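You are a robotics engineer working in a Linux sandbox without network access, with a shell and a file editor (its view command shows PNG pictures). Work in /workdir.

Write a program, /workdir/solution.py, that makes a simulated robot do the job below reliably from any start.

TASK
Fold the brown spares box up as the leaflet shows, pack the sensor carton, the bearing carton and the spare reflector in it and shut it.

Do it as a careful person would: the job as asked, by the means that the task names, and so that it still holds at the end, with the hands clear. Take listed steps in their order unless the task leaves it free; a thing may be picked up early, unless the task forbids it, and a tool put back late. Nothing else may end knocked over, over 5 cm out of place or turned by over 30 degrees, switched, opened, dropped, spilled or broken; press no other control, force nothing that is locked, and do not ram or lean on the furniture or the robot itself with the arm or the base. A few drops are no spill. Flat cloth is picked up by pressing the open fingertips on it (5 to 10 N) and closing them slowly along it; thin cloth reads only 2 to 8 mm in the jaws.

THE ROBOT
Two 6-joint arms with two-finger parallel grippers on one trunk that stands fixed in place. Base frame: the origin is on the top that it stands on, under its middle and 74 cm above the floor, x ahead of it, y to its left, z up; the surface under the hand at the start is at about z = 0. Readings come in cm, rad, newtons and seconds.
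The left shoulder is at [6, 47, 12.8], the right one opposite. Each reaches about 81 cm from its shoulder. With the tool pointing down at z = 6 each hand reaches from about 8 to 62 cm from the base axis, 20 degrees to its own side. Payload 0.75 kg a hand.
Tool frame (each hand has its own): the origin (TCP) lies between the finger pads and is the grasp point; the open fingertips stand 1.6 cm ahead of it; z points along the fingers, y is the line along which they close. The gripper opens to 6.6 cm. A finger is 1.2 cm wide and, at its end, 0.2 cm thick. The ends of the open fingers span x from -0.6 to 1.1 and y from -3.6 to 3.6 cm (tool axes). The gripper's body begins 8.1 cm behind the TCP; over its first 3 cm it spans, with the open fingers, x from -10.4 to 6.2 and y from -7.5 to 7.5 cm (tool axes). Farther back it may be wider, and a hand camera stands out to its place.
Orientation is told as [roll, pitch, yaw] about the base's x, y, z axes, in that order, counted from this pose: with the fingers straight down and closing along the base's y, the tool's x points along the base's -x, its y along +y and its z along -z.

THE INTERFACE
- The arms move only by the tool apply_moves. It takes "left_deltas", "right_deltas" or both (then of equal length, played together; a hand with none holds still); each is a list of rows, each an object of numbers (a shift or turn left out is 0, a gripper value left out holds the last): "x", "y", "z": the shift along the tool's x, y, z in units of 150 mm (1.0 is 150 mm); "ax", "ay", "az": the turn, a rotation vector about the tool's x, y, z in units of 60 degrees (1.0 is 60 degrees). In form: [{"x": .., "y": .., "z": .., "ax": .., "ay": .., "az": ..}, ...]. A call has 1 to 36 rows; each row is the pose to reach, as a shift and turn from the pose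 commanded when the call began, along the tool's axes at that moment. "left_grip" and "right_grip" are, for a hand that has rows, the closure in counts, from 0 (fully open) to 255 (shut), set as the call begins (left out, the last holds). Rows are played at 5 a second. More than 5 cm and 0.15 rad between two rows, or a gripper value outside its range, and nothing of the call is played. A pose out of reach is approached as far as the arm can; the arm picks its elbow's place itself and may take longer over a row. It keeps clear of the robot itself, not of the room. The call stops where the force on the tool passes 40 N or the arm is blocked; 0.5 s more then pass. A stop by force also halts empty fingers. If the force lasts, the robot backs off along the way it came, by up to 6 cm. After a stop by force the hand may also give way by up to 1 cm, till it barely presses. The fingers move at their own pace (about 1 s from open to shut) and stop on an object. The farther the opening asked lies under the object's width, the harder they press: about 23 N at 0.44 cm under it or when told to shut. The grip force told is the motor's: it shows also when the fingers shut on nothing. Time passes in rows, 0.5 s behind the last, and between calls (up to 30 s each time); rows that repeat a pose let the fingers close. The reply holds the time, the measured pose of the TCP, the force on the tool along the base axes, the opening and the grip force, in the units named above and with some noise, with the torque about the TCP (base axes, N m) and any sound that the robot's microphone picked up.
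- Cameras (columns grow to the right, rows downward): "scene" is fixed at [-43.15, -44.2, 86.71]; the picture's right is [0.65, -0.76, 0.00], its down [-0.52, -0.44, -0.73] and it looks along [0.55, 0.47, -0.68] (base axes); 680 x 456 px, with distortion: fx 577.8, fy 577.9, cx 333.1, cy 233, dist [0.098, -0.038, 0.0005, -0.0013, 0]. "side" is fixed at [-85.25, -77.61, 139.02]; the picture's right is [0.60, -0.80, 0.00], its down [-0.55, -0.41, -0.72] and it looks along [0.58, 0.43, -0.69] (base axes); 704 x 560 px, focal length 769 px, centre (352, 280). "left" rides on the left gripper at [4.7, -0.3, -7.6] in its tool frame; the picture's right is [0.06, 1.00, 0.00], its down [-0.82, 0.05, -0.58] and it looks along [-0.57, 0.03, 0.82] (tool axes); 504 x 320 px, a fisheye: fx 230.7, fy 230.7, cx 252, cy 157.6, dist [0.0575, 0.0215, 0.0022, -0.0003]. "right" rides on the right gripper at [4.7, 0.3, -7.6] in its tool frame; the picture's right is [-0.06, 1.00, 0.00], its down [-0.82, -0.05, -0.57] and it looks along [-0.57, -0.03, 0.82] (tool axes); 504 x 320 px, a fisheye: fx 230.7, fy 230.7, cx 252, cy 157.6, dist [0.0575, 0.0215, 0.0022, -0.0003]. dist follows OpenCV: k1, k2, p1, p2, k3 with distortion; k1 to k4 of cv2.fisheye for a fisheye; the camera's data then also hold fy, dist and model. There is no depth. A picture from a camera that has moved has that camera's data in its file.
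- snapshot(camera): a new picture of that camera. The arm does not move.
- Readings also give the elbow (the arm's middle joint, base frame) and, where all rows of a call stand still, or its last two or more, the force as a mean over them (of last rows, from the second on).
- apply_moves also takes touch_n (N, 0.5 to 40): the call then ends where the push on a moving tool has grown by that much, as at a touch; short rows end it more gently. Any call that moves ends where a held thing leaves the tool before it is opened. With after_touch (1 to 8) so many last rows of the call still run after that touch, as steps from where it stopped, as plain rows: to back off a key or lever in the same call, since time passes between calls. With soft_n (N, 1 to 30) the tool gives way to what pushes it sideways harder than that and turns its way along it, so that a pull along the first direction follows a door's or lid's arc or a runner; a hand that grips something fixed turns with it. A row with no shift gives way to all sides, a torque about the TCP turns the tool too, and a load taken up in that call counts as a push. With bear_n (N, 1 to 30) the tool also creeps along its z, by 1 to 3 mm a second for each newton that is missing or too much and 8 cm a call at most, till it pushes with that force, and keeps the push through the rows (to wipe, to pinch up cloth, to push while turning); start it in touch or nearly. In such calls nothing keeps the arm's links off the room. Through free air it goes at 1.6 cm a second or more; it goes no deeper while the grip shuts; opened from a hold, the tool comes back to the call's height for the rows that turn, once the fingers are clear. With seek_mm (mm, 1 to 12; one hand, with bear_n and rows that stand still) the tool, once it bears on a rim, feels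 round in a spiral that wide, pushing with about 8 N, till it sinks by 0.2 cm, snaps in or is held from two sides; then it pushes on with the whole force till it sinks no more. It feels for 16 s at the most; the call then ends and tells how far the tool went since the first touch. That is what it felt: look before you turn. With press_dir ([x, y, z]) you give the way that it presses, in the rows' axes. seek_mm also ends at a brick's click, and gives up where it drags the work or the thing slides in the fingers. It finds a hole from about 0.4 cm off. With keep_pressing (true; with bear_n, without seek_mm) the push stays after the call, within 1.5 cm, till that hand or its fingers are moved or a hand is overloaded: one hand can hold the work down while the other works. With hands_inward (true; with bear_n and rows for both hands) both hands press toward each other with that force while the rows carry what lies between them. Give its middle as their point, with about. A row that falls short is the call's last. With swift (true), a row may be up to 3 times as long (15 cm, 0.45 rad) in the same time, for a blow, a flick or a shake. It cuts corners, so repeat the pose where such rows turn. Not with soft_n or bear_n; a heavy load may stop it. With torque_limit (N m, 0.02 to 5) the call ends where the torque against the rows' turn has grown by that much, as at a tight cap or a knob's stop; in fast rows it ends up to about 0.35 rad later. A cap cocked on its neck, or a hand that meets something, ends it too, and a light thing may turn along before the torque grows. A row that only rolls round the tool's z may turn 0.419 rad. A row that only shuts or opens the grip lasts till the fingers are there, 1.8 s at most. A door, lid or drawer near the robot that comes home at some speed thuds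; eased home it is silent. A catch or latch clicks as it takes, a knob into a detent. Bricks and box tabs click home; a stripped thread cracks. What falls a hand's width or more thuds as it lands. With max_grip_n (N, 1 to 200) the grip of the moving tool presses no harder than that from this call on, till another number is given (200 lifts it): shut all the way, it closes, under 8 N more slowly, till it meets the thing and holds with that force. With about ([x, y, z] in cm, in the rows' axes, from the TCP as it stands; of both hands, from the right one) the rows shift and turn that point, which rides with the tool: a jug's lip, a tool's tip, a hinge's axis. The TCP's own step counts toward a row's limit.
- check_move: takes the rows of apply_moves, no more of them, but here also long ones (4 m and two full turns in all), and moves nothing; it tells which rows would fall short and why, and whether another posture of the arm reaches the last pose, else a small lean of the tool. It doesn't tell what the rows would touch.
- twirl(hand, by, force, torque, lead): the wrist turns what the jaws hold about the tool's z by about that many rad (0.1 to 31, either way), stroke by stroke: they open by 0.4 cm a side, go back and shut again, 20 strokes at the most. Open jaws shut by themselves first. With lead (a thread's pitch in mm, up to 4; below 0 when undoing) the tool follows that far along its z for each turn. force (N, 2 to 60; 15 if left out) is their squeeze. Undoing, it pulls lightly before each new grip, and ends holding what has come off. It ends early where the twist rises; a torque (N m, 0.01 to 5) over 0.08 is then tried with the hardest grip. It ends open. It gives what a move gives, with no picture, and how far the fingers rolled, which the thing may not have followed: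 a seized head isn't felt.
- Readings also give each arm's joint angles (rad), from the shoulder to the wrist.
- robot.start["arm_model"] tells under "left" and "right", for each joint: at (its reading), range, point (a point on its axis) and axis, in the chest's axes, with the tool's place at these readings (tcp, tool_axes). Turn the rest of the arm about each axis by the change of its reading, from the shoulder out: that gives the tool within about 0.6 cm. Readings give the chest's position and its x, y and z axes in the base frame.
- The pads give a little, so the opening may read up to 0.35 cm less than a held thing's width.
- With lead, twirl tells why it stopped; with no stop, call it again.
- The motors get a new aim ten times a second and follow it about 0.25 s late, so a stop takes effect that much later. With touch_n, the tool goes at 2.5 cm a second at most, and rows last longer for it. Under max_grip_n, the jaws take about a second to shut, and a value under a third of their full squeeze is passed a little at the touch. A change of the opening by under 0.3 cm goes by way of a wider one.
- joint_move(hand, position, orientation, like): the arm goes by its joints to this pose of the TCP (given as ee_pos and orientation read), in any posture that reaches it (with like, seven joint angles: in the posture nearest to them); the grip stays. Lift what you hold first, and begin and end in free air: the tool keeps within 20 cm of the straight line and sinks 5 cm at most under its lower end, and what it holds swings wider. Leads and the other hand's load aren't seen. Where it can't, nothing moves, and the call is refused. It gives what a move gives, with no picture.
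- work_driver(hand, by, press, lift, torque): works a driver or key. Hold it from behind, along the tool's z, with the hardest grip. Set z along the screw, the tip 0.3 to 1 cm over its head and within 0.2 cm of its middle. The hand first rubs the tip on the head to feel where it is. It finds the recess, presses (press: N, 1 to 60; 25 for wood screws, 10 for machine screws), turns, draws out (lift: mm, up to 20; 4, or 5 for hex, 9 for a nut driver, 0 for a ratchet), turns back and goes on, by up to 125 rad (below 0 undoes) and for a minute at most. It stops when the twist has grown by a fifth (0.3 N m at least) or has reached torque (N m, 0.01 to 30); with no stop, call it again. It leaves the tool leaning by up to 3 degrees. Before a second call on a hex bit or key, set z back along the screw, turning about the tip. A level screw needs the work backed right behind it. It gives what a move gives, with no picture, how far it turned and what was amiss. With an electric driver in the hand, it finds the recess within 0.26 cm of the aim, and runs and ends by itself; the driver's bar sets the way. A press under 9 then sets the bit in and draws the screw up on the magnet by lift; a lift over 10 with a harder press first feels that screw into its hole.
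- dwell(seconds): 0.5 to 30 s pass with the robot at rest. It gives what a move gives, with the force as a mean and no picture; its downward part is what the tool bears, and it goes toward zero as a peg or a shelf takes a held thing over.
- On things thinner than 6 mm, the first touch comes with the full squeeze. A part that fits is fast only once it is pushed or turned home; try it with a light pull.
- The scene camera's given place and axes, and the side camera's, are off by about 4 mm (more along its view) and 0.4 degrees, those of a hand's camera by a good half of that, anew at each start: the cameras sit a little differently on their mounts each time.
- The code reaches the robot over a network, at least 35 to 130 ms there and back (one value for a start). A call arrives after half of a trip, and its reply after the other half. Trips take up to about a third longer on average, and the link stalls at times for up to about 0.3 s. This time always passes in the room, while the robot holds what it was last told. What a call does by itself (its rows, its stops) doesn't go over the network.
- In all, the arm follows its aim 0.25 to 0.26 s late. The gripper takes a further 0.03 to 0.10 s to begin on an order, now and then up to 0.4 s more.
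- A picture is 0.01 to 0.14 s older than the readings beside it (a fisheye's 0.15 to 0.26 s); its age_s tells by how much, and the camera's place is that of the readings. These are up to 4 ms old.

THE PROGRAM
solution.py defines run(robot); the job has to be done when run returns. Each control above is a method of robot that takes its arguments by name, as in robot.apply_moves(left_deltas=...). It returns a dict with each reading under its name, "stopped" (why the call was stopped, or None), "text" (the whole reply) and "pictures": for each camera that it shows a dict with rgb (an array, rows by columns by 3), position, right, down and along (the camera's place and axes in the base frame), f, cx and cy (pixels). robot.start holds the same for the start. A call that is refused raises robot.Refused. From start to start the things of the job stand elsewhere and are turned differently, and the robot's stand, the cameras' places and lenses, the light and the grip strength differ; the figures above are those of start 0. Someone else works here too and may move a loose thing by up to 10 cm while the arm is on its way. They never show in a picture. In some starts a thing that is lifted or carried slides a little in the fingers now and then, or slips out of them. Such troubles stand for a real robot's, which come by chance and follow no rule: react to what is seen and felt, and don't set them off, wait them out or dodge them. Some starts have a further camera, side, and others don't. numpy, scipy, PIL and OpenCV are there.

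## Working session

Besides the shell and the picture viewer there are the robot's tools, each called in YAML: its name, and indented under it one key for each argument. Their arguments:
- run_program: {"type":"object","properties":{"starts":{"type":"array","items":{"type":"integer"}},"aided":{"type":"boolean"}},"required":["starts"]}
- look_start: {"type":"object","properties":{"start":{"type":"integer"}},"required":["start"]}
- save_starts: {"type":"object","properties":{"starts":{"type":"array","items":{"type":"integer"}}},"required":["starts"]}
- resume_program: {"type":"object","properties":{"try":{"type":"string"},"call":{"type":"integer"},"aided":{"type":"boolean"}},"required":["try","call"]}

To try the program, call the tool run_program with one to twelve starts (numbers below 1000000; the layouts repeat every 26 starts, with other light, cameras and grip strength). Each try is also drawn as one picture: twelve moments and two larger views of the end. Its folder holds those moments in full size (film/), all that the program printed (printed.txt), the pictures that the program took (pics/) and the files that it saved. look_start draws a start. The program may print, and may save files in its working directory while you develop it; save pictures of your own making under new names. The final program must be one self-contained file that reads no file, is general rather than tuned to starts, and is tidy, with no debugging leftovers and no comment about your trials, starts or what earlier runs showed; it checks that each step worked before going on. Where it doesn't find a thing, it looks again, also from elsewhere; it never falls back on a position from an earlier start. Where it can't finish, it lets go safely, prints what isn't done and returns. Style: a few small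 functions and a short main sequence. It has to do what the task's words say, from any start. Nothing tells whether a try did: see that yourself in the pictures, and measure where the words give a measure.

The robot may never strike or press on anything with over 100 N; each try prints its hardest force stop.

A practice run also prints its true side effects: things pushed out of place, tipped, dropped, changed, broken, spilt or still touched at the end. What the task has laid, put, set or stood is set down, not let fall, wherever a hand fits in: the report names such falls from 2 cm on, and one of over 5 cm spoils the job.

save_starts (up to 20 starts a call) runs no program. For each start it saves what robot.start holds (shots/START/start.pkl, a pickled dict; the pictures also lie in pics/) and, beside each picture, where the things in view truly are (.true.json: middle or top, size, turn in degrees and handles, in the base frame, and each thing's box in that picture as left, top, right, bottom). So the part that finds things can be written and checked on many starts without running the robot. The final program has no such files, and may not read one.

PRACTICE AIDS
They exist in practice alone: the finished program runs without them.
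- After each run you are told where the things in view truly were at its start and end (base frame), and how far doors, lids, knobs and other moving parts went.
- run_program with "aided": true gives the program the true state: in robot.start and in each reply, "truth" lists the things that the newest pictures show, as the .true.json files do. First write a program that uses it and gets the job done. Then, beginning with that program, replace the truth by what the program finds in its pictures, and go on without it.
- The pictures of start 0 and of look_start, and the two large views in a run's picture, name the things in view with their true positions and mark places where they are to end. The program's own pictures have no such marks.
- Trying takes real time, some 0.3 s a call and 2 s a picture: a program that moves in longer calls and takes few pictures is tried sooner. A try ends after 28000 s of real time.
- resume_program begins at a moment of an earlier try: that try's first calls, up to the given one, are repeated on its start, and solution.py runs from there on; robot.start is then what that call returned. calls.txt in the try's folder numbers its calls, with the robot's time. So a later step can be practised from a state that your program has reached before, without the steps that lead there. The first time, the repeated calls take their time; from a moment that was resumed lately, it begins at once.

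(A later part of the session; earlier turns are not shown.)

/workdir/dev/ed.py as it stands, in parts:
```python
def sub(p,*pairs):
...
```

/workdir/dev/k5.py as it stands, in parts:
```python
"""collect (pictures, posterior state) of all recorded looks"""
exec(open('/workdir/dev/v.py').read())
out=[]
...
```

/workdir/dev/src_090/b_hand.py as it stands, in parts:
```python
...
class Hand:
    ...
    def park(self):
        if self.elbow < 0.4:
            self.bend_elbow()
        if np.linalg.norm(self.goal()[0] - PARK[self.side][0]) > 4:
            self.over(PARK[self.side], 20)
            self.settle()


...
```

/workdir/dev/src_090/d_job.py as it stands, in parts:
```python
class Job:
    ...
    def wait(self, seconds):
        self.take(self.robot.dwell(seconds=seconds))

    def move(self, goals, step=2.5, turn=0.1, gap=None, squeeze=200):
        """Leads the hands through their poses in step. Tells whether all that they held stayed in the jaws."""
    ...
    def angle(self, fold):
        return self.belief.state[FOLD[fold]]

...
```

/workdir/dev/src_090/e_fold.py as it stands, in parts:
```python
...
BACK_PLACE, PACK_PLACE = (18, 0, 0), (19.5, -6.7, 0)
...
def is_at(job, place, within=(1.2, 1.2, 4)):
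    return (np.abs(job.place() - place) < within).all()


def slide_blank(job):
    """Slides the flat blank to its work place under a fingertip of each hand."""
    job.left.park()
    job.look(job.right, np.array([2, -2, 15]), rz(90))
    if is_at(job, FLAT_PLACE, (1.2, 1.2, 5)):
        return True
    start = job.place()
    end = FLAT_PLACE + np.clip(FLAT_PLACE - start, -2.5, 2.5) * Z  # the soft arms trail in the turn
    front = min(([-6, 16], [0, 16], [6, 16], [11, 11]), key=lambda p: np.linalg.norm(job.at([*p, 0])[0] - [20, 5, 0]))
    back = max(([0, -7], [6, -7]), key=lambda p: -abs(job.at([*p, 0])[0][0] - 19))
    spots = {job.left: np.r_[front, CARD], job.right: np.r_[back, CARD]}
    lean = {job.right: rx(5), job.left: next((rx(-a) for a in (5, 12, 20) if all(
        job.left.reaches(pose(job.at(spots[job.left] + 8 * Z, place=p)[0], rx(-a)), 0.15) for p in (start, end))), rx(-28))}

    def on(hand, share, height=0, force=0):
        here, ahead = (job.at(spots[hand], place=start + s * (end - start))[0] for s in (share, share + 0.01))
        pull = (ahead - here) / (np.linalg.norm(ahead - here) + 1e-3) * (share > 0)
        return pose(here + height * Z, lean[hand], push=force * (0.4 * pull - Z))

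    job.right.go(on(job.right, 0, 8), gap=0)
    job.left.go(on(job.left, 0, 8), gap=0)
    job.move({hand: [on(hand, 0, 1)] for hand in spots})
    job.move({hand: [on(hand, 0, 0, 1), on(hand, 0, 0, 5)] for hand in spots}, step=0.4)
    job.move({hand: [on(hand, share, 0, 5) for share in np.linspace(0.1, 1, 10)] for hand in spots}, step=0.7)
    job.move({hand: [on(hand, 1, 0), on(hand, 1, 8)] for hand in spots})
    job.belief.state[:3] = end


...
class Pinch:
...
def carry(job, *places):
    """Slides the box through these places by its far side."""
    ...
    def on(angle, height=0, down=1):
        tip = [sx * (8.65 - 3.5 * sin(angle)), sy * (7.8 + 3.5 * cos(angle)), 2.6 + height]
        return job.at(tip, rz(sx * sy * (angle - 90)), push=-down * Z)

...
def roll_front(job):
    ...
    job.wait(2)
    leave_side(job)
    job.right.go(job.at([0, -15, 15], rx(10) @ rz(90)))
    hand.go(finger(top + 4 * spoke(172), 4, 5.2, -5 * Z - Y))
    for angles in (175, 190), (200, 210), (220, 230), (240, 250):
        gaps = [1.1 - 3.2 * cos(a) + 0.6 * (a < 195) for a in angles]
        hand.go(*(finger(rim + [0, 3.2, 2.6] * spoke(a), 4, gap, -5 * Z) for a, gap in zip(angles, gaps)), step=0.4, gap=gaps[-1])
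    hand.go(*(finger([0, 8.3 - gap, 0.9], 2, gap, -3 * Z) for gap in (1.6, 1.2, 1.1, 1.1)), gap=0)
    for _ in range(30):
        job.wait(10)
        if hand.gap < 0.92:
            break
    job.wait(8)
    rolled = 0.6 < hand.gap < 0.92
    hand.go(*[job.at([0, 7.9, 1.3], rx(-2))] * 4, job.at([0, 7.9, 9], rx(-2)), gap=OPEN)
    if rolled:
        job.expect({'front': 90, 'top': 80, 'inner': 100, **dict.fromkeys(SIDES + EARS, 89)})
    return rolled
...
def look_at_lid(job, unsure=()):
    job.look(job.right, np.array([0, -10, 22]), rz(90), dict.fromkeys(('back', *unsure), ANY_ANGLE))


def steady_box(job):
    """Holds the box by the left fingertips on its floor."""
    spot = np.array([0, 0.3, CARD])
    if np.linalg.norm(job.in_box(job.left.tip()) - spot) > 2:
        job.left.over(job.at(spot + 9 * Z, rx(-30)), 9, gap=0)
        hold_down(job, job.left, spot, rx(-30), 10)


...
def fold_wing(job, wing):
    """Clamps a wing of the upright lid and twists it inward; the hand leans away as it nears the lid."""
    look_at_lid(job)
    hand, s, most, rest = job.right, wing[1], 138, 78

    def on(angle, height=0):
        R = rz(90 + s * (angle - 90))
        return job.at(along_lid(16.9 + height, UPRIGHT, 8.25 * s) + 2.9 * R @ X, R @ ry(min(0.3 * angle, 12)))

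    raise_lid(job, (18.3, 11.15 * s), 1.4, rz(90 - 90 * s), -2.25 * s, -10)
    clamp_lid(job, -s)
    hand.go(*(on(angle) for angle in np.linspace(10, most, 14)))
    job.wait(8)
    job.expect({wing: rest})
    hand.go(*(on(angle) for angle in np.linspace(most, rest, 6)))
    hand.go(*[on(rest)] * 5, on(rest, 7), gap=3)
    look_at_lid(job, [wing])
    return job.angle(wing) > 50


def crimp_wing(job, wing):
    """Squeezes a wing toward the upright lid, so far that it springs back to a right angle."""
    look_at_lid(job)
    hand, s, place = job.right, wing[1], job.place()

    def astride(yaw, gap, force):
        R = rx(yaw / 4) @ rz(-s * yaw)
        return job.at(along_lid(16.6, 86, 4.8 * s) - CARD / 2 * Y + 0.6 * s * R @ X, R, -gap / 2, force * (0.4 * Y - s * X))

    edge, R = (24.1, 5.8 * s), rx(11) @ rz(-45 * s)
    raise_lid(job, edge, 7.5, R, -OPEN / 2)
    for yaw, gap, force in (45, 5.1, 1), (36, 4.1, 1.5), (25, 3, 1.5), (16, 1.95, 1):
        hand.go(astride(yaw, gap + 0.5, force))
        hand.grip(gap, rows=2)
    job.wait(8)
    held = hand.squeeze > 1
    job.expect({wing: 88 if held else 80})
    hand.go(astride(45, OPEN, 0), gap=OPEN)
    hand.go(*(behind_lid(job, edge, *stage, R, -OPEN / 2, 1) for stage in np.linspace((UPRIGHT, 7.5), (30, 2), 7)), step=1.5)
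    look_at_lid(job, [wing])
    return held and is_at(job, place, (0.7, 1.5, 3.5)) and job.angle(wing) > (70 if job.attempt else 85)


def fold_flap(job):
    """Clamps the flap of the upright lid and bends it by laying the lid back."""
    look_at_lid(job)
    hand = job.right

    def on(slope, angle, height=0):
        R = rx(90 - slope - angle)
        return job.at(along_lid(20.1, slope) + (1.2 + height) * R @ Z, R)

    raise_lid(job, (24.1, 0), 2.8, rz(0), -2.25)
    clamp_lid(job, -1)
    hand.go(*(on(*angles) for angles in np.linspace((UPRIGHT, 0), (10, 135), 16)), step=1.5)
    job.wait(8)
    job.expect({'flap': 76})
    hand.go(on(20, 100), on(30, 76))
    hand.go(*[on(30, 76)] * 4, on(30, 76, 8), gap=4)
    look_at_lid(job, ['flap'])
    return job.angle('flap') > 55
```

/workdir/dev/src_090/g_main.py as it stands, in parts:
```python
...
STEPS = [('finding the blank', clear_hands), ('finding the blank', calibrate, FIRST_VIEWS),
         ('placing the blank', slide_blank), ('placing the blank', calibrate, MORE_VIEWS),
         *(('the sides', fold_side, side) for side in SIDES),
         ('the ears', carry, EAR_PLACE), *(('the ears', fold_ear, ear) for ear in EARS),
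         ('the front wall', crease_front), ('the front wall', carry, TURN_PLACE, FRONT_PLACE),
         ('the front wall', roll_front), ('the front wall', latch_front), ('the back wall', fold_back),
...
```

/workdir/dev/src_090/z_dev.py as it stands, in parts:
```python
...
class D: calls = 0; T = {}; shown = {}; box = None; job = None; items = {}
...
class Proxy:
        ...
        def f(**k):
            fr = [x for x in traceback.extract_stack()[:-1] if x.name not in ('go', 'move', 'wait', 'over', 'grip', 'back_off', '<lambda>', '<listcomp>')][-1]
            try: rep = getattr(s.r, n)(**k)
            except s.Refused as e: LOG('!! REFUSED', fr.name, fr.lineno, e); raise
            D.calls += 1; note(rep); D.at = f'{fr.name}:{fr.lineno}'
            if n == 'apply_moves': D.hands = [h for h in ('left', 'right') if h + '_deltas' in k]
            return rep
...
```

```bash
cd /workdir && python3 - <<'E'
import sys; sys.path.insert(0,'/workdir/dev')
from ed import sub
sub('e_fold.py',
"""    job.move({hand: [on(hand, share, 0, 5) for share in np.linspace(0.1, 1, 10)] for hand in spots}, step=0.7)
""",
"""    job.move({hand: [on(hand, share, 0, np.clip(13 - hand.load, 5, 10)) for share in np.linspace(0, 1, 11)]
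              for hand in spots}, step=0.7)
""",
"    for _ in range(30):\n        job.wait(10)", "    for _ in range(90):  # the creases yield only slowly\n        job.wait(10)",
'''def steady_box(job):''',
'''def present_lid(job):
    """Finds the lid, and brings the box back to its place if it has crept away."""
    look_at_lid(job)
    if not is_at(job, PACK_PLACE, (1.3, 2, 4)):
        job.left.park()
        carry(job, PACK_PLACE)
        look_at_lid(job)


def steady_box(job):''',
'''the hand leans away as it nears the lid."""
    look_at_lid(job)''', '''the hand leans away as it nears the lid."""
    present_lid(job)''',
'''springs back to a right angle."""
    look_at_lid(job)''', '''springs back to a right angle."""
    present_lid(job)''',
'''by laying the lid back."""
    look_at_lid(job)''', '''by laying the lid back."""
    present_lid(job)''',
"(70 if job.attempt else 85)", "(70 if job.attempt > 1 else 86)")
E
cat src/c_eye.py
```

```text
# ---------------------------------------------------------------------------------------------- the box's shape
# The box's frame lies in the middle of its floor, with the front wall toward +y and the lid toward -y.

CARD = 0.3


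def blank():
    """Per panel: its parent, the flat way outward over its crease, how far out that lies, and its outline."""
    def whole(*half):
        return list(half) + [(-x, y) for x, y in half[::-1]]

    panels = {'floor': (None, Y, -8.15, whole((8.65, 8.15), (8.65, -8.15))),
              'front': ('floor', Y, 8.15, whole((8.65, 12.95), (8.65, 8.15))),
              'top': ('front', Y, 12.95, whole((8.4, 13.65), (8.4, 12.95))),
              'inner': ('top', Y, 13.65, whole((8.15, 18.35), (8.4, 13.65))),
              'back': (None, -Y, 8.15, whole((8.65, -8.15), (8.65, -12.95))),
              'lid': ('back', -Y, 12.95, whole((8.25, -12.95), (8.25, -28.25))),
              'flap': ('lid', -Y, 28.25, whole((7.7, -28.25), (6.5, -32.25)))}
    for s in (1, -1):
        for name, parent, way, crease, outline in (
                ('side', 'floor', s * X, 8.65, [(8.65, 7.8), (13.45, 7.8), (13.45, -7.8), (8.65, -7.8)]),
                ('front ear', ('side', s), Y, 7.8, [(8.95, 7.8), (8.95, 13.8), (12.2, 13.8), (13.3, 11.8), (13.3, 7.8)]),
                ('back ear', ('side', s), -Y, 7.8, [(8.95, -7.8), (13.3, -7.8), (13.3, -11.3), (12.2, -13.2), (8.95, -13.2)]),
                ('tab', 'inner', Y, 18.35, [(3.1, 18.35), (3.3, 18.6), (6.3, 18.6), (6.5, 18.35)]),
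                ('wing', 'lid', s * X, 8.25, [(8.25, -13.45), (9.3, -13.85), (10.3, -14.9), (11.3, -16.4),
                                              (12.17, -18), (12.17, -26.1), (8.25, -27.65)])):
            panels[name, s] = parent, way, crease, [(s * x, y) for x, y in outline[::s]]
    return panels


def walls(outline):
    """The half spaces (normal, distance) that bound a flat panel."""
    corners = np.pad(outline, ((0, 0), (0, 1)))
    normals = np.cross(Z, np.roll(corners, -1, 0) - corners)
    normals /= np.linalg.norm(normals, axis=1)[:, None]
    return np.r_[normals, [Z, -Z]], np.r_[(normals * corners).sum(1), CARD, 0]


def rims():
    """Points along the upper and lower rim of all panels: panel, place, normal of the cut, normal of the face."""
    points = []
    for i, (_, _, _, outline) in enumerate(PANELS.values()):
        for a, b, normal in zip(np.array(outline), np.roll(outline, -1, 0), WALLS[i][0]):
            n = int(np.linalg.norm(b - a) / 0.6)
            points += [(i, np.r_[a + (b - a) * (k + 0.5) / n, z], normal, face)
                       for k in range(n) for z, face in ((CARD, Z), (0, -Z))]
    return [np.array(column) for column in zip(*points)]


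PANELS = blank()
WALLS = [walls(panel[3]) for panel in PANELS.values()]
RIM_PANEL, RIM_POINT, RIM_CUT, RIM_FACE = rims()
FOLD = {name: 3 + i for i, name in enumerate(PANELS)}


def frames(state):
    """Rotations and shifts that take each flat panel to its place; state is x, y, yaw and the fold angles."""
    placed = {None: (rz(state[2]), np.r_[state[:2], 0])}
    for name, (parent, way, crease, _) in PANELS.items():
        R, t = placed[parent]
        fold, hinge = turned(np.radians(state[FOLD[name]]) * np.array([way[1], -way[0], 0])), crease * way + CARD / 2 * Z
        placed[name] = R @ fold, t + R @ (hinge - fold @ hinge)
    return [np.array(column) for column in zip(*(placed[name] for name in PANELS))]


def covered(state, eye, rays):
    """Which of these rays from the eye meet the box."""
    hit = np.zeros(len(rays), bool)
    for R, t, (normals, distances) in zip(*frames(state), WALLS):
        normals = normals @ R.T
        rate = normals @ rays.T + 1e-9
        reach = (distances - normals @ (eye - t))[:, None] / rate
        hit |= np.where(rate < 0, reach, 0).max(0) < np.where(rate > 0, reach, np.inf).min(0)
    return hit


def silhouette(state, eye):
    """The rim points that the eye sees against the background, their places, and the ways along and outward."""
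    R, t = (part[RIM_PANEL] for part in frames(state))
    point, cut, face = (np.einsum('nij,nj->ni', R, v) for v in (RIM_POINT, RIM_CUT, RIM_FACE))
    ray, along = point + t - eye, np.cross(cut, face)
    out = np.cross(along, ray)
    out *= (np.sign((out * (cut + face)).sum(1)) / np.linalg.norm(out, axis=1))[:, None]
    i = np.flatnonzero((ray * cut).sum(1) * (ray * face).sum(1) < 0)
    for gap in (0.05, 0.5):
        i = i[~covered(state, eye, ray[i] + gap * out[i])]
    return i, (point + t)[i], along[i], out[i]


# ---------------------------------------------------------------------------------------------- seeing

def project(picture, camera, points):
    """Pixels of base-frame points, for a camera (place, axes) with the picture's lens."""
    x, y, z = np.moveaxis((points - camera[0]) @ camera[1], -1, 0)
    k = picture.get('dist', np.zeros(5))
    if picture.get('model') == 'fisheye':
        r = np.hypot(x, y) + 1e-9
        a = np.arctan2(r, z)
        u, v = np.array([x, y]) * a * np.polyval([k[3], k[2], k[1], k[0], 1], a * a) / r
    else:
        x, y = np.clip([x / z, y / z], -1, 1)
        r = x * x + y * y
        u, v = np.array([x, y]) * np.polyval([k[4], k[1], k[0], 1], r)
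        u, v = u + 2 * k[2] * x * y + k[3] * (r + 2 * x * x), v + 2 * k[3] * x * y + k[2] * (r + 2 * y * y)
    return np.stack([picture['cx'] + picture['f'] * u, picture['cy'] + picture.get('fy', picture['f']) * v], -1)


def sample(image, pixels):
    return cv2.remap(image, pixels.astype(np.float32), None, cv2.INTER_LINEAR)


def card_and_bench(picture):
    """Per pixel the redness, and 1 for card, 0.5 for what may be overexposed card, -1 for the green bench, else 0."""
    gain = max(80 / float(picture['rgb'].mean()), 1)
    r, g, b = cv2.split(cv2.GaussianBlur(gain * picture['rgb'].astype(np.float32), (0, 0), 0.8))
    light = r + g + b + 30
    red, warm = (r - g) / light, (r - b) / light
    burnt, glare = r > 0.95 * r.max(), np.minimum(r, b) > 235
    greenish = (2 * g - r - b > 0.075 * light) & (light > 140) & ~burnt
    bench_red, bench_warm = (np.median(red[greenish]), np.median(warm[greenish])) if greenish.mean() > 0.02 else (-0.06, 0)
    card = (red > bench_red + 0.04) & ((warm > bench_warm + 0.06 + 0.04 * (light < 450)) | burnt) & (light > 170)
    bench = (red < bench_red + 0.03) & (light > 140) & ~burnt
    return red, (np.maximum(card, burnt / 2) - bench).astype(np.float32) * ~glare


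def find_edges(picture, camera, state, reach):
    """For the silhouette's points: rim index, pixel of the card's edge within reach, its normal; and how many
    points the picture contradicts."""
    red, kind = picture['kinds']
    i, points, along, out = silhouette(state, camera[0])
    pixel = project(picture, camera, points)
    normal = (project(picture, camera, points + 0.05 * along) - pixel)[:, ::-1] * [1, -1]
    outward = np.sign(((project(picture, camera, points + 0.05 * out) - pixel) * normal).sum(1))
    normal *= (outward / np.linalg.norm(normal, axis=1))[:, None]
    steps = np.arange(-reach - 4, reach + 4.1, 0.5)
    red, kind = (sample(image, pixel[:, None] + steps[:, None] * normal[:, None]) for image in (red, kind))
    score = (red[:, 5:-11] - red[:, 11:-5]) * (kind[:, 1:-15] > 0.4) * (kind[:, 15:-1] < -0.5)
    best = (score / (1 + (steps[8:-8] / reach) ** 2)).argmax(1)
    ramp = np.take_along_axis(red, best[:, None] + np.arange(1, 16), 1)
    ramp = (ramp - ramp[:, -1:]) / (ramp[:, :1] - ramp[:, -1:] + 1e-9)
    edge = pixel + (steps[best] + 0.25 + ramp.clip(0, 1).sum(1) / 2)[:, None] * normal
    found, middle = score.max(1) > 0.02, len(steps) // 2
    over_bench = points[:, 0] + (points - camera[0])[:, 0] * points[:, 2] / np.maximum(camera[0][2] - points[:, 2], 1) > 0
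    wrong = (kind[:, middle - 8] < -0.5) | (kind[:, middle + 8] > 0.6) & over_bench
    return i[found], edge[found], normal[found], wrong.sum()


SHAPE = 3 + len(PANELS)
MOUNT = {name: slice(SHAPE + 6 * i, SHAPE + 6 * i + 6) for i, name in enumerate(('left', 'right', 'scene'))}
OFFSET = {name: slice(SHAPE + 18 + 6 * i, SHAPE + 24 + 6 * i) for i, name in enumerate(('left', 'right'))}
SLACK = slice(SHAPE + 30, SHAPE + 36)


class Belief:
    """A Kalman filter over the box's place and folds, the cameras' mounts and the arms' joint offsets."""

    def __init__(self):
        spread = np.r_[np.zeros(SHAPE), np.repeat([0.07, 0.004, 0.07, 0.004, 0.5, 0.008], 3), np.full(12, 0.035), np.zeros(6)]
        self.state, self.spread = np.zeros(len(spread)), np.diag(spread ** 2)

    def doubt(self, index, spread):
        """Forgets all about these values but their mean."""
        index = np.arange(len(self.state))[index]
        self.spread[index, :] = self.spread[:, index] = 0
        self.spread[index, index] = np.square(spread)

    def camera(self, picture, state=None):
        """Where the picture's camera truly was: place and axes."""
        state, name = self.state if state is None else state, picture['name']
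        place, axes, R = picture['position'], np.c_[picture['right'], picture['down'], picture['along']], np.eye(3)
        if name in SHOULDER:
            told_p, told_R = picture['told']
            p, R = forward(name, picture['joints'] + state[OFFSET[name]] + state[SLACK])
            place, axes = p + R @ told_R.T @ (place - told_p), R @ told_R.T @ axes
        return place + R @ state[MOUNT[name]][:3], axes @ turned(state[MOUNT[name]][3:])

    def seat_camera(self, picture):
        """Finds how a hand's camera sits on its mount from the corners of the open fingertips."""
        camera = self.camera(picture, np.zeros_like(self.state))
        p, R = forward(picture['name'], picture['joints'])
        x, y = np.mgrid[-0.7:0.71:0.02, -0.7:0.71:0.02]
        wedge = 1 - ((y > 0) & (x < -0.24 * y)).astype(np.float32)
        x, y = np.mgrid[-1.4:1.41:0.02, -1.4:1.41:0.02]
        rows, shifts = [], []
        for s in (1, -1):
            corner = np.array([0.9, 3.32 * s, 1.6])
            patch = p + (corner + np.stack([x, s * y, 0 * x], -1)) @ R.T
            match = cv2.matchTemplate(sample(picture['rgb'].mean(2, np.float32), project(picture, camera, patch)),
                                      wedge, cv2.TM_CCOEFF_NORMED)
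            if match.max() < 0.9:
                return False
            ray = corner - R.T @ (camera[0] - p)
            rows += [[-1, 0, ray[0] / ray[2]], [0, -1, ray[1] / ray[2]]]
            shifts += list((np.array(np.unravel_index(match.argmax(), match.shape)) * 0.02 - 0.7) * [1, s])
        self.state[MOUNT[picture['name']]][:3] = np.linalg.lstsq(rows, shifts, rcond=None)[0]
        return True

    def search(self, pictures, yaws):
        """Puts the box, folded as believed, where it explains these pictures best."""
        x, y = np.mgrid[-25:60, -75:45]
        bench, best = np.stack([x, y, 0 * x], -1), -np.inf
        views = [(c[0], sample(p['kinds'][1], project(p, c, bench))) for p in pictures for c in [self.camera(p)]]
        trial = self.state.copy()
        trial[:2] = np.round(trial[:2])
        for trial[2] in yaws:
            score = sum(cv2.filter2D(kind - 0.2 * (kind > 0), -1, covered(trial, eye, bench.reshape(-1, 3) - eye).reshape(x.shape).astype(np.float32),
                                     anchor=(int(trial[1]) + 75, int(trial[0]) + 25), borderType=cv2.BORDER_CONSTANT)
                        for eye, kind in views)
            score[(x < 0) | (x > 35)] = -np.inf
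            if score.max() > best:
                best, self.state[:3] = score.max(), (x.flat[score.argmax()], y.flat[score.argmax()], trial[2])

    def scan(self, pictures, fold, angles):
        """Sets a fold to that of the angles at which its edges show best; the believed one wins a tie."""
        believed, scores = self.state[FOLD[fold]], []
        for self.state[FOLD[fold]] in angles:
            edges = [find_edges(picture, self.camera(picture), self.state, 3) for picture in pictures]
            scores.append(sum(len(found) - wrong for found, _, _, wrong in edges))
        self.state[FOLD[fold]] = angles[np.argmax(scores - np.abs(np.array(angles) - believed) / 20)]

    def fit(self, pictures, reaches=(16, 8, 4, 3)):
        """Takes the pictures' edges in. Gives how many agree, and their share of those that can be judged."""
        self.state[SLACK] = 0
        self.doubt(SLACK, [0.003, 0.003, 0.003, 0.005, 0.004, 0.006])
        free = np.flatnonzero(np.diag(self.spread) > 0)
        prior, known = self.state[free], np.linalg.inv(self.spread[np.ix_(free, free)])
        nudges = np.diag(np.sqrt(np.diag(self.spread)) / 1000)[free]

        def misses(state):
            R, t = frames(state)
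            points = np.einsum('nij,nj->ni', R[RIM_PANEL], RIM_POINT) + t[RIM_PANEL]
            return np.concatenate([((project(picture, self.camera(picture, state), points[i]) - edge) * normal).sum(1)
                                   for picture, (i, edge, normal, _) in zip(pictures, edges)])

        for reach in reaches:
            edges = [find_edges(picture, self.camera(picture), self.state, reach) for picture in pictures]
            miss, step = misses(self.state), np.zeros(len(free))
            slope = np.array([(misses(self.state + nudge) - miss) / nudge.sum() for nudge in nudges]).T
            for scale in np.geomspace(reach, max(reach / 6, 1.2), 8):
                weight = 0.3 / scale / (1 + ((miss + slope @ step) / scale) ** 2) ** 2
                total = known + slope.T * weight @ slope
                step = np.linalg.solve(total, known @ (prior - self.state[free]) - slope.T * weight @ miss)
            self.state[free] += step
        self.spread[np.ix_(free, free)] = np.linalg.inv(total)
        agree = (np.abs(miss + slope @ step) < 2).sum()
        return agree, agree / max(agree + sum(edge[3] for edge in edges), 1)

    def track(self, pictures, unsure, least_share):
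        """Follows the box in new pictures, and searches for it if it has gone. Tells whether it was found."""
        state, spread = self.state, self.spread
        for lost in (False, True):
            self.state = state.copy()
            if lost:
                self.search(pictures, state[2] + np.arange(-60, 61, 5))
            for scanned in (False, True):
                self.spread = spread.copy()
                self.state[SHAPE:] = state[SHAPE:]
                self.doubt(slice(0, SHAPE), np.r_[1.5, 1.5, 6, np.where(self.state[3:SHAPE] > 3, 4, 0)])
                self.doubt([FOLD[fold] for fold in unsure], 4 if scanned else 20)
                agree, share = self.fit(pictures, (6, 4, 3) if scanned else (16, 8, 4))
                for fold in () if scanned else unsure:
                    self.state[FOLD[fold]] = state[FOLD[fold]]
                    self.scan(pictures, fold, unsure[fold])
            if agree > 30 and share > least_share:
                return True
        self.state, self.spread = state, spread
        return False
```

```bash
cd /workdir && for r in 075 077 081 084 090; do grep -H ' \(view\|park\):.* box' runs/${r}_*/log.txt | grep -v ':  1 ' | sed -E 's/runs\///; s/\/log.txt://; s/ [lr] .* box/ box/' | cut -c1-70; done | head -40; echo; for r in 075 077 081 084 090; do grep -H 'left the tool' runs/${r}_*/log.txt | sed -E 's/.* ([a-z_]+):[0-9]+ stopped.*/\1/'; done | sort | uniq -c
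```

```text
075_start10  232 park:207 box 22.3,-16.4,4.0
075_start10  444 view:550 box 19.0,-5.3,-2.0
075_start13  236 park:207 box 20.5,-15.8,3.0
075_start14  212 park:207 box 22.7,-16.8,6.0
075_start14  348 view:550 box 19.1,-6.9,0.0
075_start14  387 view:550 box 19.5,-7.0,1.0
075_start15  241 park:207 box 21.6,-16.3,4.0
075_start17  249 park:207 box 21.6,-16.7,3.0
075_start17  451 view:550 box 19.4,-6.5,0.0
075_start18  272 park:207 box 21.0,-17.3,3.0
075_start18  476 view:550 box 18.9,-6.8,-1.0
075_start7  202 park:207 box 21.1,-16.8,5.0
075_start7  413 view:550 box 19.1,-6.5,0.0
075_start8  238 park:207 box 21.2,-16.1,3.0
075_start8  443 view:550 box 18.8,-5.7,-2.0
077_start20  333 park:208 box 21.7,-15.7,6.0
077_start20  539 view:552 box 19.4,-5.9,1.0
077_start21  536 view:552 box 18.9,-6.2,-1.0
077_start22  256 park:208 box 22.0,-17.1,4.0
077_start22  393 view:552 box 19.4,-6.9,0.0
077_start22  459 view:552 box 19.4,-6.5,0.0
077_start23  309 park:208 box 22.0,-16.6,3.0
077_start23  518 view:552 box 19.6,-6.1,0.0
077_start24  236 park:208 box 21.5,-16.4,3.0
077_start24  443 view:552 box 19.5,-6.0,2.0
077_start25  322 park:208 box 21.9,-16.2,5.0
077_start25  527 view:552 box 18.8,-6.1,2.0
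077_start30  256 park:208 box 20.7,-16.3,3.0
077_start30  460 view:552 box 18.6,-6.4,-2.0
077_start31  249 park:208 box 22.1,-17.0,3.0
077_start31  457 view:552 box 19.3,-6.2,-1.0
077_start32  304 park:208 box 21.2,-15.9,3.0
077_start35  252 park:208 box 21.0,-16.4,4.0
077_start35  454 view:552 box 19.5,-6.4,0.0
081_start52  238 park:208 box 21.3,-16.5,4.0
081_start52  442 view:555 box 19.3,-6.0,-1.0
081_start53  317 park:208 box 21.2,-17.1,3.0
081_start55  293 park:208 box 21.0,-16.0,5.0
081_start63  227 park:208 box 20.8,-15.7,2.0
081_start63  436 view:555 box 20.9,-5.9,7.0

    176 crimp_wing
      7 leave
      3 pack
     59 roll_front
     17 stroke
```

```bash
cd /workdir && cat > dev/xdisp.py <<'E'
def _displace(f):
    def g(job, *a):
        if not job.attempt:
            job.left.park(); look_at_lid(job)
            carry(job, (17, -3.5, -7) if D.calls % 2 else (21.5, -9, 8)); steady_box(job)
        return f(job, *a)
    return g
STEPS[18] = (STEPS[18][0], _displace(STEPS[18][1]), *STEPS[18][2:])
E
./mk 99 +xdisp; cp -r src dev/src_091
```

```text
(no output)
```

run_program:
  starts: [152,153,154,155,159,160,161,162,163,164,165,169]
  aided: true

```text
start 152: the program ran to its end; ended at 1337 s after 634 calls; force stops 0; side effects: none; picture: runs/091_start152/film.png
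truly, at the start (base frame, cm): brown spares box middle [16.8, -16.8, 0.2], turned 151.0 degrees; sensor carton middle [20.6, 10.3, 1.5], turned -177.0 degrees; brown spares box inside top [16.7, -16.9, 0.3], turned 151.0 degrees; bearing carton middle [20.7, 18.3, 1.4], turned -177.0 degrees; spare reflector middle [20.7, 26.3, 1.3], turned 176.0 degrees; leaflet middle [48.0, -8.1, 13.3], turned -93.0 degrees; brown spares box left front ear middle [31.7, -12.8, 0.2], turned to -0.0 degrees (shut 90.0, open 0.0); brown spares box left side middle [26.5, -22.1, 0.2], turned to 0.0 degrees (shut 90.0, open 0.0); orange wiper middle [35.2, 35.7, 1.9], its own corners [[25.3, 33.6, 2.6], [26.5, 41.3, 0.1], [45.1, 45.6, 0.1], [32.3, 31.2, 1.0]], 28% lying open; brown spares box front wall middle [22.0, -7.5, 0.2], turned to -0.0 degrees (shut 90.0, open 0.0); spares tray middle [20.7, 18.3, 0.7], turned 180.0 degrees; brown spares box wall top middle [23.3, -5.1, 0.2], turned to -0.0 degrees (shut 90.0, open 0.0); brown spares box inner wall middle [24.6, -2.8, 0.2], turned to 0.0 degrees (shut 90.0, open 0.0); brown spares box left back ear middle [21.3, -31.3, 0.2], turned to 0.0 degrees (shut 90.0, open 0.0); blue t-shirt middle [57.2, 37.6, 4.6], its own corners (two of the hem, then the upper outer ends) [[47.3, 41.9, 0.2], [50.5, 40.0, 0.1], [47.5, 33.6, 3.1], [47.5, 35.1, 0.4]], the middle of its top edge [63.0, 35.4, 7.9], 13% lying open; brown spares box right front ear middle [12.4, -2.0, 0.2], turned to -0.0 degrees (shut 90.0, open 0.0)
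truly, at the end (base frame, cm): brown spares box middle [19.6, -6.5, 0.2], turned -179.0 degrees; sensor carton middle [16.8, -9.8, 1.4], turned -178.0 degrees; brown spares box inside top [19.6, -6.7, 0.3], turned -179.0 degrees; bearing carton middle [24.1, -7.0, 1.3], turned -179.0 degrees; spare reflector middle [17.1, -4.5, 1.2], turned -179.0 degrees; orange wiper middle [35.2, 35.7, 1.9], its own corners [[25.3, 33.6, 2.6], [26.5, 41.3, 0.1], [45.1, 45.6, 0.1], [32.3, 31.2, 1.0]], 28% lying open; blue t-shirt middle [57.2, 37.6, 4.6], its own corners (two of the hem, then the upper outer ends) [[47.3, 41.9, 0.2], [50.5, 40.0, 0.1], [47.5, 33.6, 3.1], [47.5, 35.1, 0.4]], the middle of its top edge [63.0, 35.4, 7.9], 13% lying open; brown spares box left back ear middle [25.8, -14.3, 2.6], turned to 89.4 degrees (shut 90.0, open 0.0); brown spares box back wall middle [19.8, -14.8, 2.6], turned to 87.5 degrees (shut 90.0, open 0.0); spares tray middle [20.7, 18.3, 0.7], turned 180.0 degrees; brown spares box right back ear middle [13.8, -14.5, 2.6], turned to 89.4 degrees (shut 90.0, open 0.0); brown spares box lid middle [19.7, -7.2, 4.7], turned to 94.3 degrees (shut 90.0, open 0.0); brown spares box left lid wing middle [27.9, -6.8, 2.9], turned to 87.8 degrees (shut 90.0, open 0.0); brown spares box left side middle [28.3, -6.4, 2.6], turned to 89.6 degrees (shut 90.0, open 0.0); leaflet middle [48.0, -8.1, 13.3], turned -93.0 degrees; brown spares box right lid wing middle [11.5, -7.1, 2.9], turned to 90.4 degrees (shut 90.0, open 0.0)
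truly, parts that move: brown spares box left front ear turns from 90 (shut) to 0 (open) degrees: -0 at the start, -1.4 to 146.7 on the way, 89.6 at the end; brown spares box left side turns from 90 (shut) to 0 (open) degrees: 0 at the start, 0 to 130.8 on the way, 89.6 at the end; brown spares box front wall turns from 90 (shut) to 0 (open) degrees: -0 at the start, -2.3 to 90.6 on the way, 89.5 at the end; brown spares box wall top turns from 90 (shut) to 0 (open) degrees: -0 at the start, -0.4 to 98.3 on the way, 79.9 at the end; brown spares box inner wall turns from 90 (shut) to 0 (open) degrees: 0 at the start, 0 to 106.3 on the way, 99.1 at the end; brown spares box left back ear turns from 90 (shut) to 0 (open) degrees: 0 at the start, 0 to 147.2 on the way, 89.4 at the end; brown spares box right front ear turns from 90 (shut) to 0 (open) degrees: -0 at the start, -0.8 to 149.6 on the way, 89.6 at the end; brown spares box back wall turns from 90 (shut) to 0 (open) degrees: -0 at the start, -1.7 to 90.7 on the way, 87.5 at the end

start 153: the program ran to its end; ended at 1527 s after 666 calls; force stops 1, the hardest at 42 N; side effects: none; picture: runs/091_start153/film.png
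truly, at the start (base frame, cm): brown spares box middle [18.3, -20.4, 0.2], turned 145.0 degrees; sensor carton middle [12.6, 15.4, 1.5], turned -178.0 degrees; brown spares box inside top [18.2, -20.6, 0.3], turned 145.0 degrees; bearing carton middle [12.8, 23.4, 1.4], turned -178.0 degrees; spare reflector middle [13.0, 31.4, 1.3], turned 175.0 degrees; brown spares box wall top middle [26.0, -9.6, 0.2], turned to -0.0 degrees (shut 90.0, open 0.0); brown spares box front wall middle [24.4, -11.8, 0.2], turned to -0.0 degrees (shut 90.0, open 0.0); brown spares box inner wall middle [27.5, -7.4, 0.2], turned to 0.0 degrees (shut 90.0, open 0.0); brown spares box left front ear middle [33.5, -18.1, 0.2], turned to -0.0 degrees (shut 90.0, open 0.0); orange wiper middle [35.2, 35.7, 1.9], its own corners [[25.3, 33.6, 2.6], [26.5, 41.3, 0.1], [45.1, 45.6, 0.1], [32.3, 31.2, 1.0]], 28% lying open; brown spares box right front ear middle [15.5, -5.3, 0.2], turned to -0.0 degrees (shut 90.0, open 0.0); brown spares box left side middle [27.3, -26.9, 0.2], turned to 0.0 degrees (shut 90.0, open 0.0); brown spares box right side middle [9.2, -14.0, 0.2], turned to 0.0 degrees (shut 90.0, open 0.0); leaflet middle [49.4, -24.5, 13.3], turned -89.0 degrees; brown spares box back wall middle [12.1, -29.0, 0.2], turned to -0.0 degrees (shut 90.0, open 0.0); spares tray middle [12.8, 23.4, 0.7], turned 179.0 degrees
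truly, at the end (base frame, cm): brown spares box middle [20.2, -6.7, 0.2], turned -179.0 degrees; sensor carton middle [17.1, -9.9, 1.4], turned -180.0 degrees; brown spares box inside top [20.2, -6.8, 0.3], turned -179.0 degrees; bearing carton middle [24.5, -6.9, 1.3], turned -179.0 degrees; spare reflector middle [17.4, -4.5, 1.2], turned -178.0 degrees; orange wiper middle [35.2, 35.7, 1.9], its own corners [[25.3, 33.6, 2.6], [26.5, 41.3, 0.1], [45.1, 45.6, 0.1], [32.3, 31.2, 1.0]], 28% lying open; leaflet middle [49.4, -24.5, 13.3], turned -89.0 degrees; blue t-shirt middle [57.2, 37.6, 4.6], its own corners (two of the hem, then the upper outer ends) [[47.3, 41.9, 0.2], [50.5, 40.0, 0.1], [47.5, 33.6, 3.1], [47.5, 35.1, 0.4]], the middle of its top edge [63.0, 35.4, 7.9], 13% lying open; brown spares box left back ear middle [26.2, -14.4, 2.6], turned to 89.7 degrees (shut 90.0, open 0.0); brown spares box back wall middle [20.3, -14.9, 2.6], turned to 87.5 degrees (shut 90.0, open 0.0); brown spares box right back ear middle [14.3, -14.6, 2.6], turned to 89.7 degrees (shut 90.0, open 0.0); spares tray middle [12.8, 23.4, 0.7], turned 179.0 degrees; brown spares box lid middle [20.2, -7.4, 4.6], turned to 94.9 degrees (shut 90.0, open 0.0); brown spares box left lid wing middle [28.4, -7.0, 2.8], turned to 87.8 degrees (shut 90.0, open 0.0); brown spares box left side middle [28.8, -6.5, 2.6], turned to 89.7 degrees (shut 90.0, open 0.0); brown spares box right lid wing middle [11.9, -7.3, 2.8], turned to 88.2 degrees (shut 90.0, open 0.0)
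truly, parts that move: brown spares box wall top turns from 90 (shut) to 0 (open) degrees: -0 at the start, -0.4 to 98.4 on the way, 80.2 at the end; brown spares box front wall turns from 90 (shut) to 0 (open) degrees: -0 at the start, -1.9 to 90.6 on the way, 89.5 at the end; brown spares box inner wall turns from 90 (shut) to 0 (open) degrees: 0 at the start, 0 to 108.6 on the way, 98.8 at the end; brown spares box left front ear turns from 90 (shut) to 0 (open) degrees: -0 at the start, -7.1 to 148.7 on the way, 89.6 at the end; brown spares box right front ear turns from 90 (shut) to 0 (open) degrees: -0 at the start, -0.7 to 146.3 on the way, 89.6 at the end; brown spares box left side turns from 90 (shut) to 0 (open) degrees: 0 at the start, 0 to 137.9 on the way, 89.7 at the end; brown spares box right side turns from 90 (shut) to 0 (open) degrees: 0 at the start, 0 to 131.1 on the way, 89.7 at the end; brown spares box back wall turns from 90 (shut) to 0 (open) degrees: -0 at the start, -1.6 to 90.5 on the way, 87.5 at the end

start 154: the program ran to its end; ended at 1438 s after 654 calls; force stops 1, the hardest at 42 N; side effects: none; picture: runs/091_start154/film.png
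truly, at the start (base frame, cm): brown spares box middle [16.3, -11.5, 0.2], turned 178.0 degrees; sensor carton middle [5.3, 26.3, 1.5], turned 88.0 degrees; brown spares box inside top [16.3, -11.7, 0.3], turned 178.0 degrees; bearing carton middle [13.2, 25.7, 1.4], turned 88.0 degrees; spare reflector middle [21.2, 25.0, 1.3], turned 81.0 degrees; brown spares box left front ear middle [27.7, -1.2, 0.2], turned to -0.0 degrees (shut 90.0, open 0.0); brown spares box left side middle [27.3, -11.9, 0.2], turned to 0.0 degrees (shut 90.0, open 0.0); brown spares box wall top middle [16.8, 1.8, 0.2], turned to -0.0 degrees (shut 90.0, open 0.0); brown spares box front wall middle [16.7, -0.9, 0.2], turned to -0.0 degrees (shut 90.0, open 0.0); brown spares box inner wall middle [16.9, 4.5, 0.2], turned to 0.0 degrees (shut 90.0, open 0.0); leaflet middle [49.7, -12.0, 13.3], turned -94.0 degrees; brown spares box left back ear middle [26.9, -22.4, 0.2], turned to 0.0 degrees (shut 90.0, open 0.0); orange wiper middle [35.2, 45.7, 1.9], its own corners [[25.3, 43.6, 2.6], [26.5, 51.3, 0.1], [45.1, 55.6, 0.1], [32.3, 41.2, 1.0]], 28% lying open; brown spares box right front ear middle [5.6, -0.3, 0.2], turned to -0.0 degrees (shut 90.0, open 0.0); brown spares box back wall middle [15.9, -22.1, 0.2], turned to -0.0 degrees (shut 90.0, open 0.0); brown spares box right side middle [5.2, -11.1, 0.2], turned to 0.0 degrees (shut 90.0, open 0.0)
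truly, at the end (base frame, cm): brown spares box middle [19.3, -6.5, 0.2], turned -177.0 degrees; sensor carton middle [17.1, -9.7, 1.4], turned -176.0 degrees; brown spares box inside top [19.3, -6.7, 0.3], turned -177.0 degrees; bearing carton middle [23.7, -6.6, 1.3], turned 93.0 degrees; spare reflector middle [16.2, -4.2, 1.2], turned 3.0 degrees; orange wiper middle [35.2, 45.7, 1.9], its own corners [[25.3, 43.6, 2.6], [26.5, 51.3, 0.1], [45.1, 55.6, 0.1], [32.3, 41.2, 1.0]], 28% lying open; blue t-shirt middle [57.2, 47.6, 4.6], its own corners (two of the hem, then the upper outer ends) [[47.3, 51.9, 0.2], [50.5, 50.0, 0.1], [47.5, 43.6, 3.1], [47.5, 45.1, 0.4]], the middle of its top edge [63.0, 45.4, 7.9], 13% lying open; brown spares box left back ear middle [25.7, -14.0, 2.6], turned to 89.4 degrees (shut 90.0, open 0.0); brown spares box back wall middle [19.8, -14.8, 2.6], turned to 87.5 degrees (shut 90.0, open 0.0); spares tray middle [13.2, 25.7, 0.7], turned 85.0 degrees; leaflet middle [49.7, -12.0, 13.3], turned -94.0 degrees; brown spares box lid middle [19.4, -7.2, 4.7], turned to 94.4 degrees (shut 90.0, open 0.0); brown spares box left lid wing middle [27.6, -6.5, 2.8], turned to 87.8 degrees (shut 90.0, open 0.0); brown spares box left side middle [28.0, -6.0, 2.6], turned to 89.6 degrees (shut 90.0, open 0.0); brown spares box right lid wing middle [11.2, -7.4, 2.8], turned to 90.6 degrees (shut 90.0, open 0.0); brown spares box right side middle [10.7, -7.0, 2.6], turned to 89.6 degrees (shut 90.0, open 0.0)
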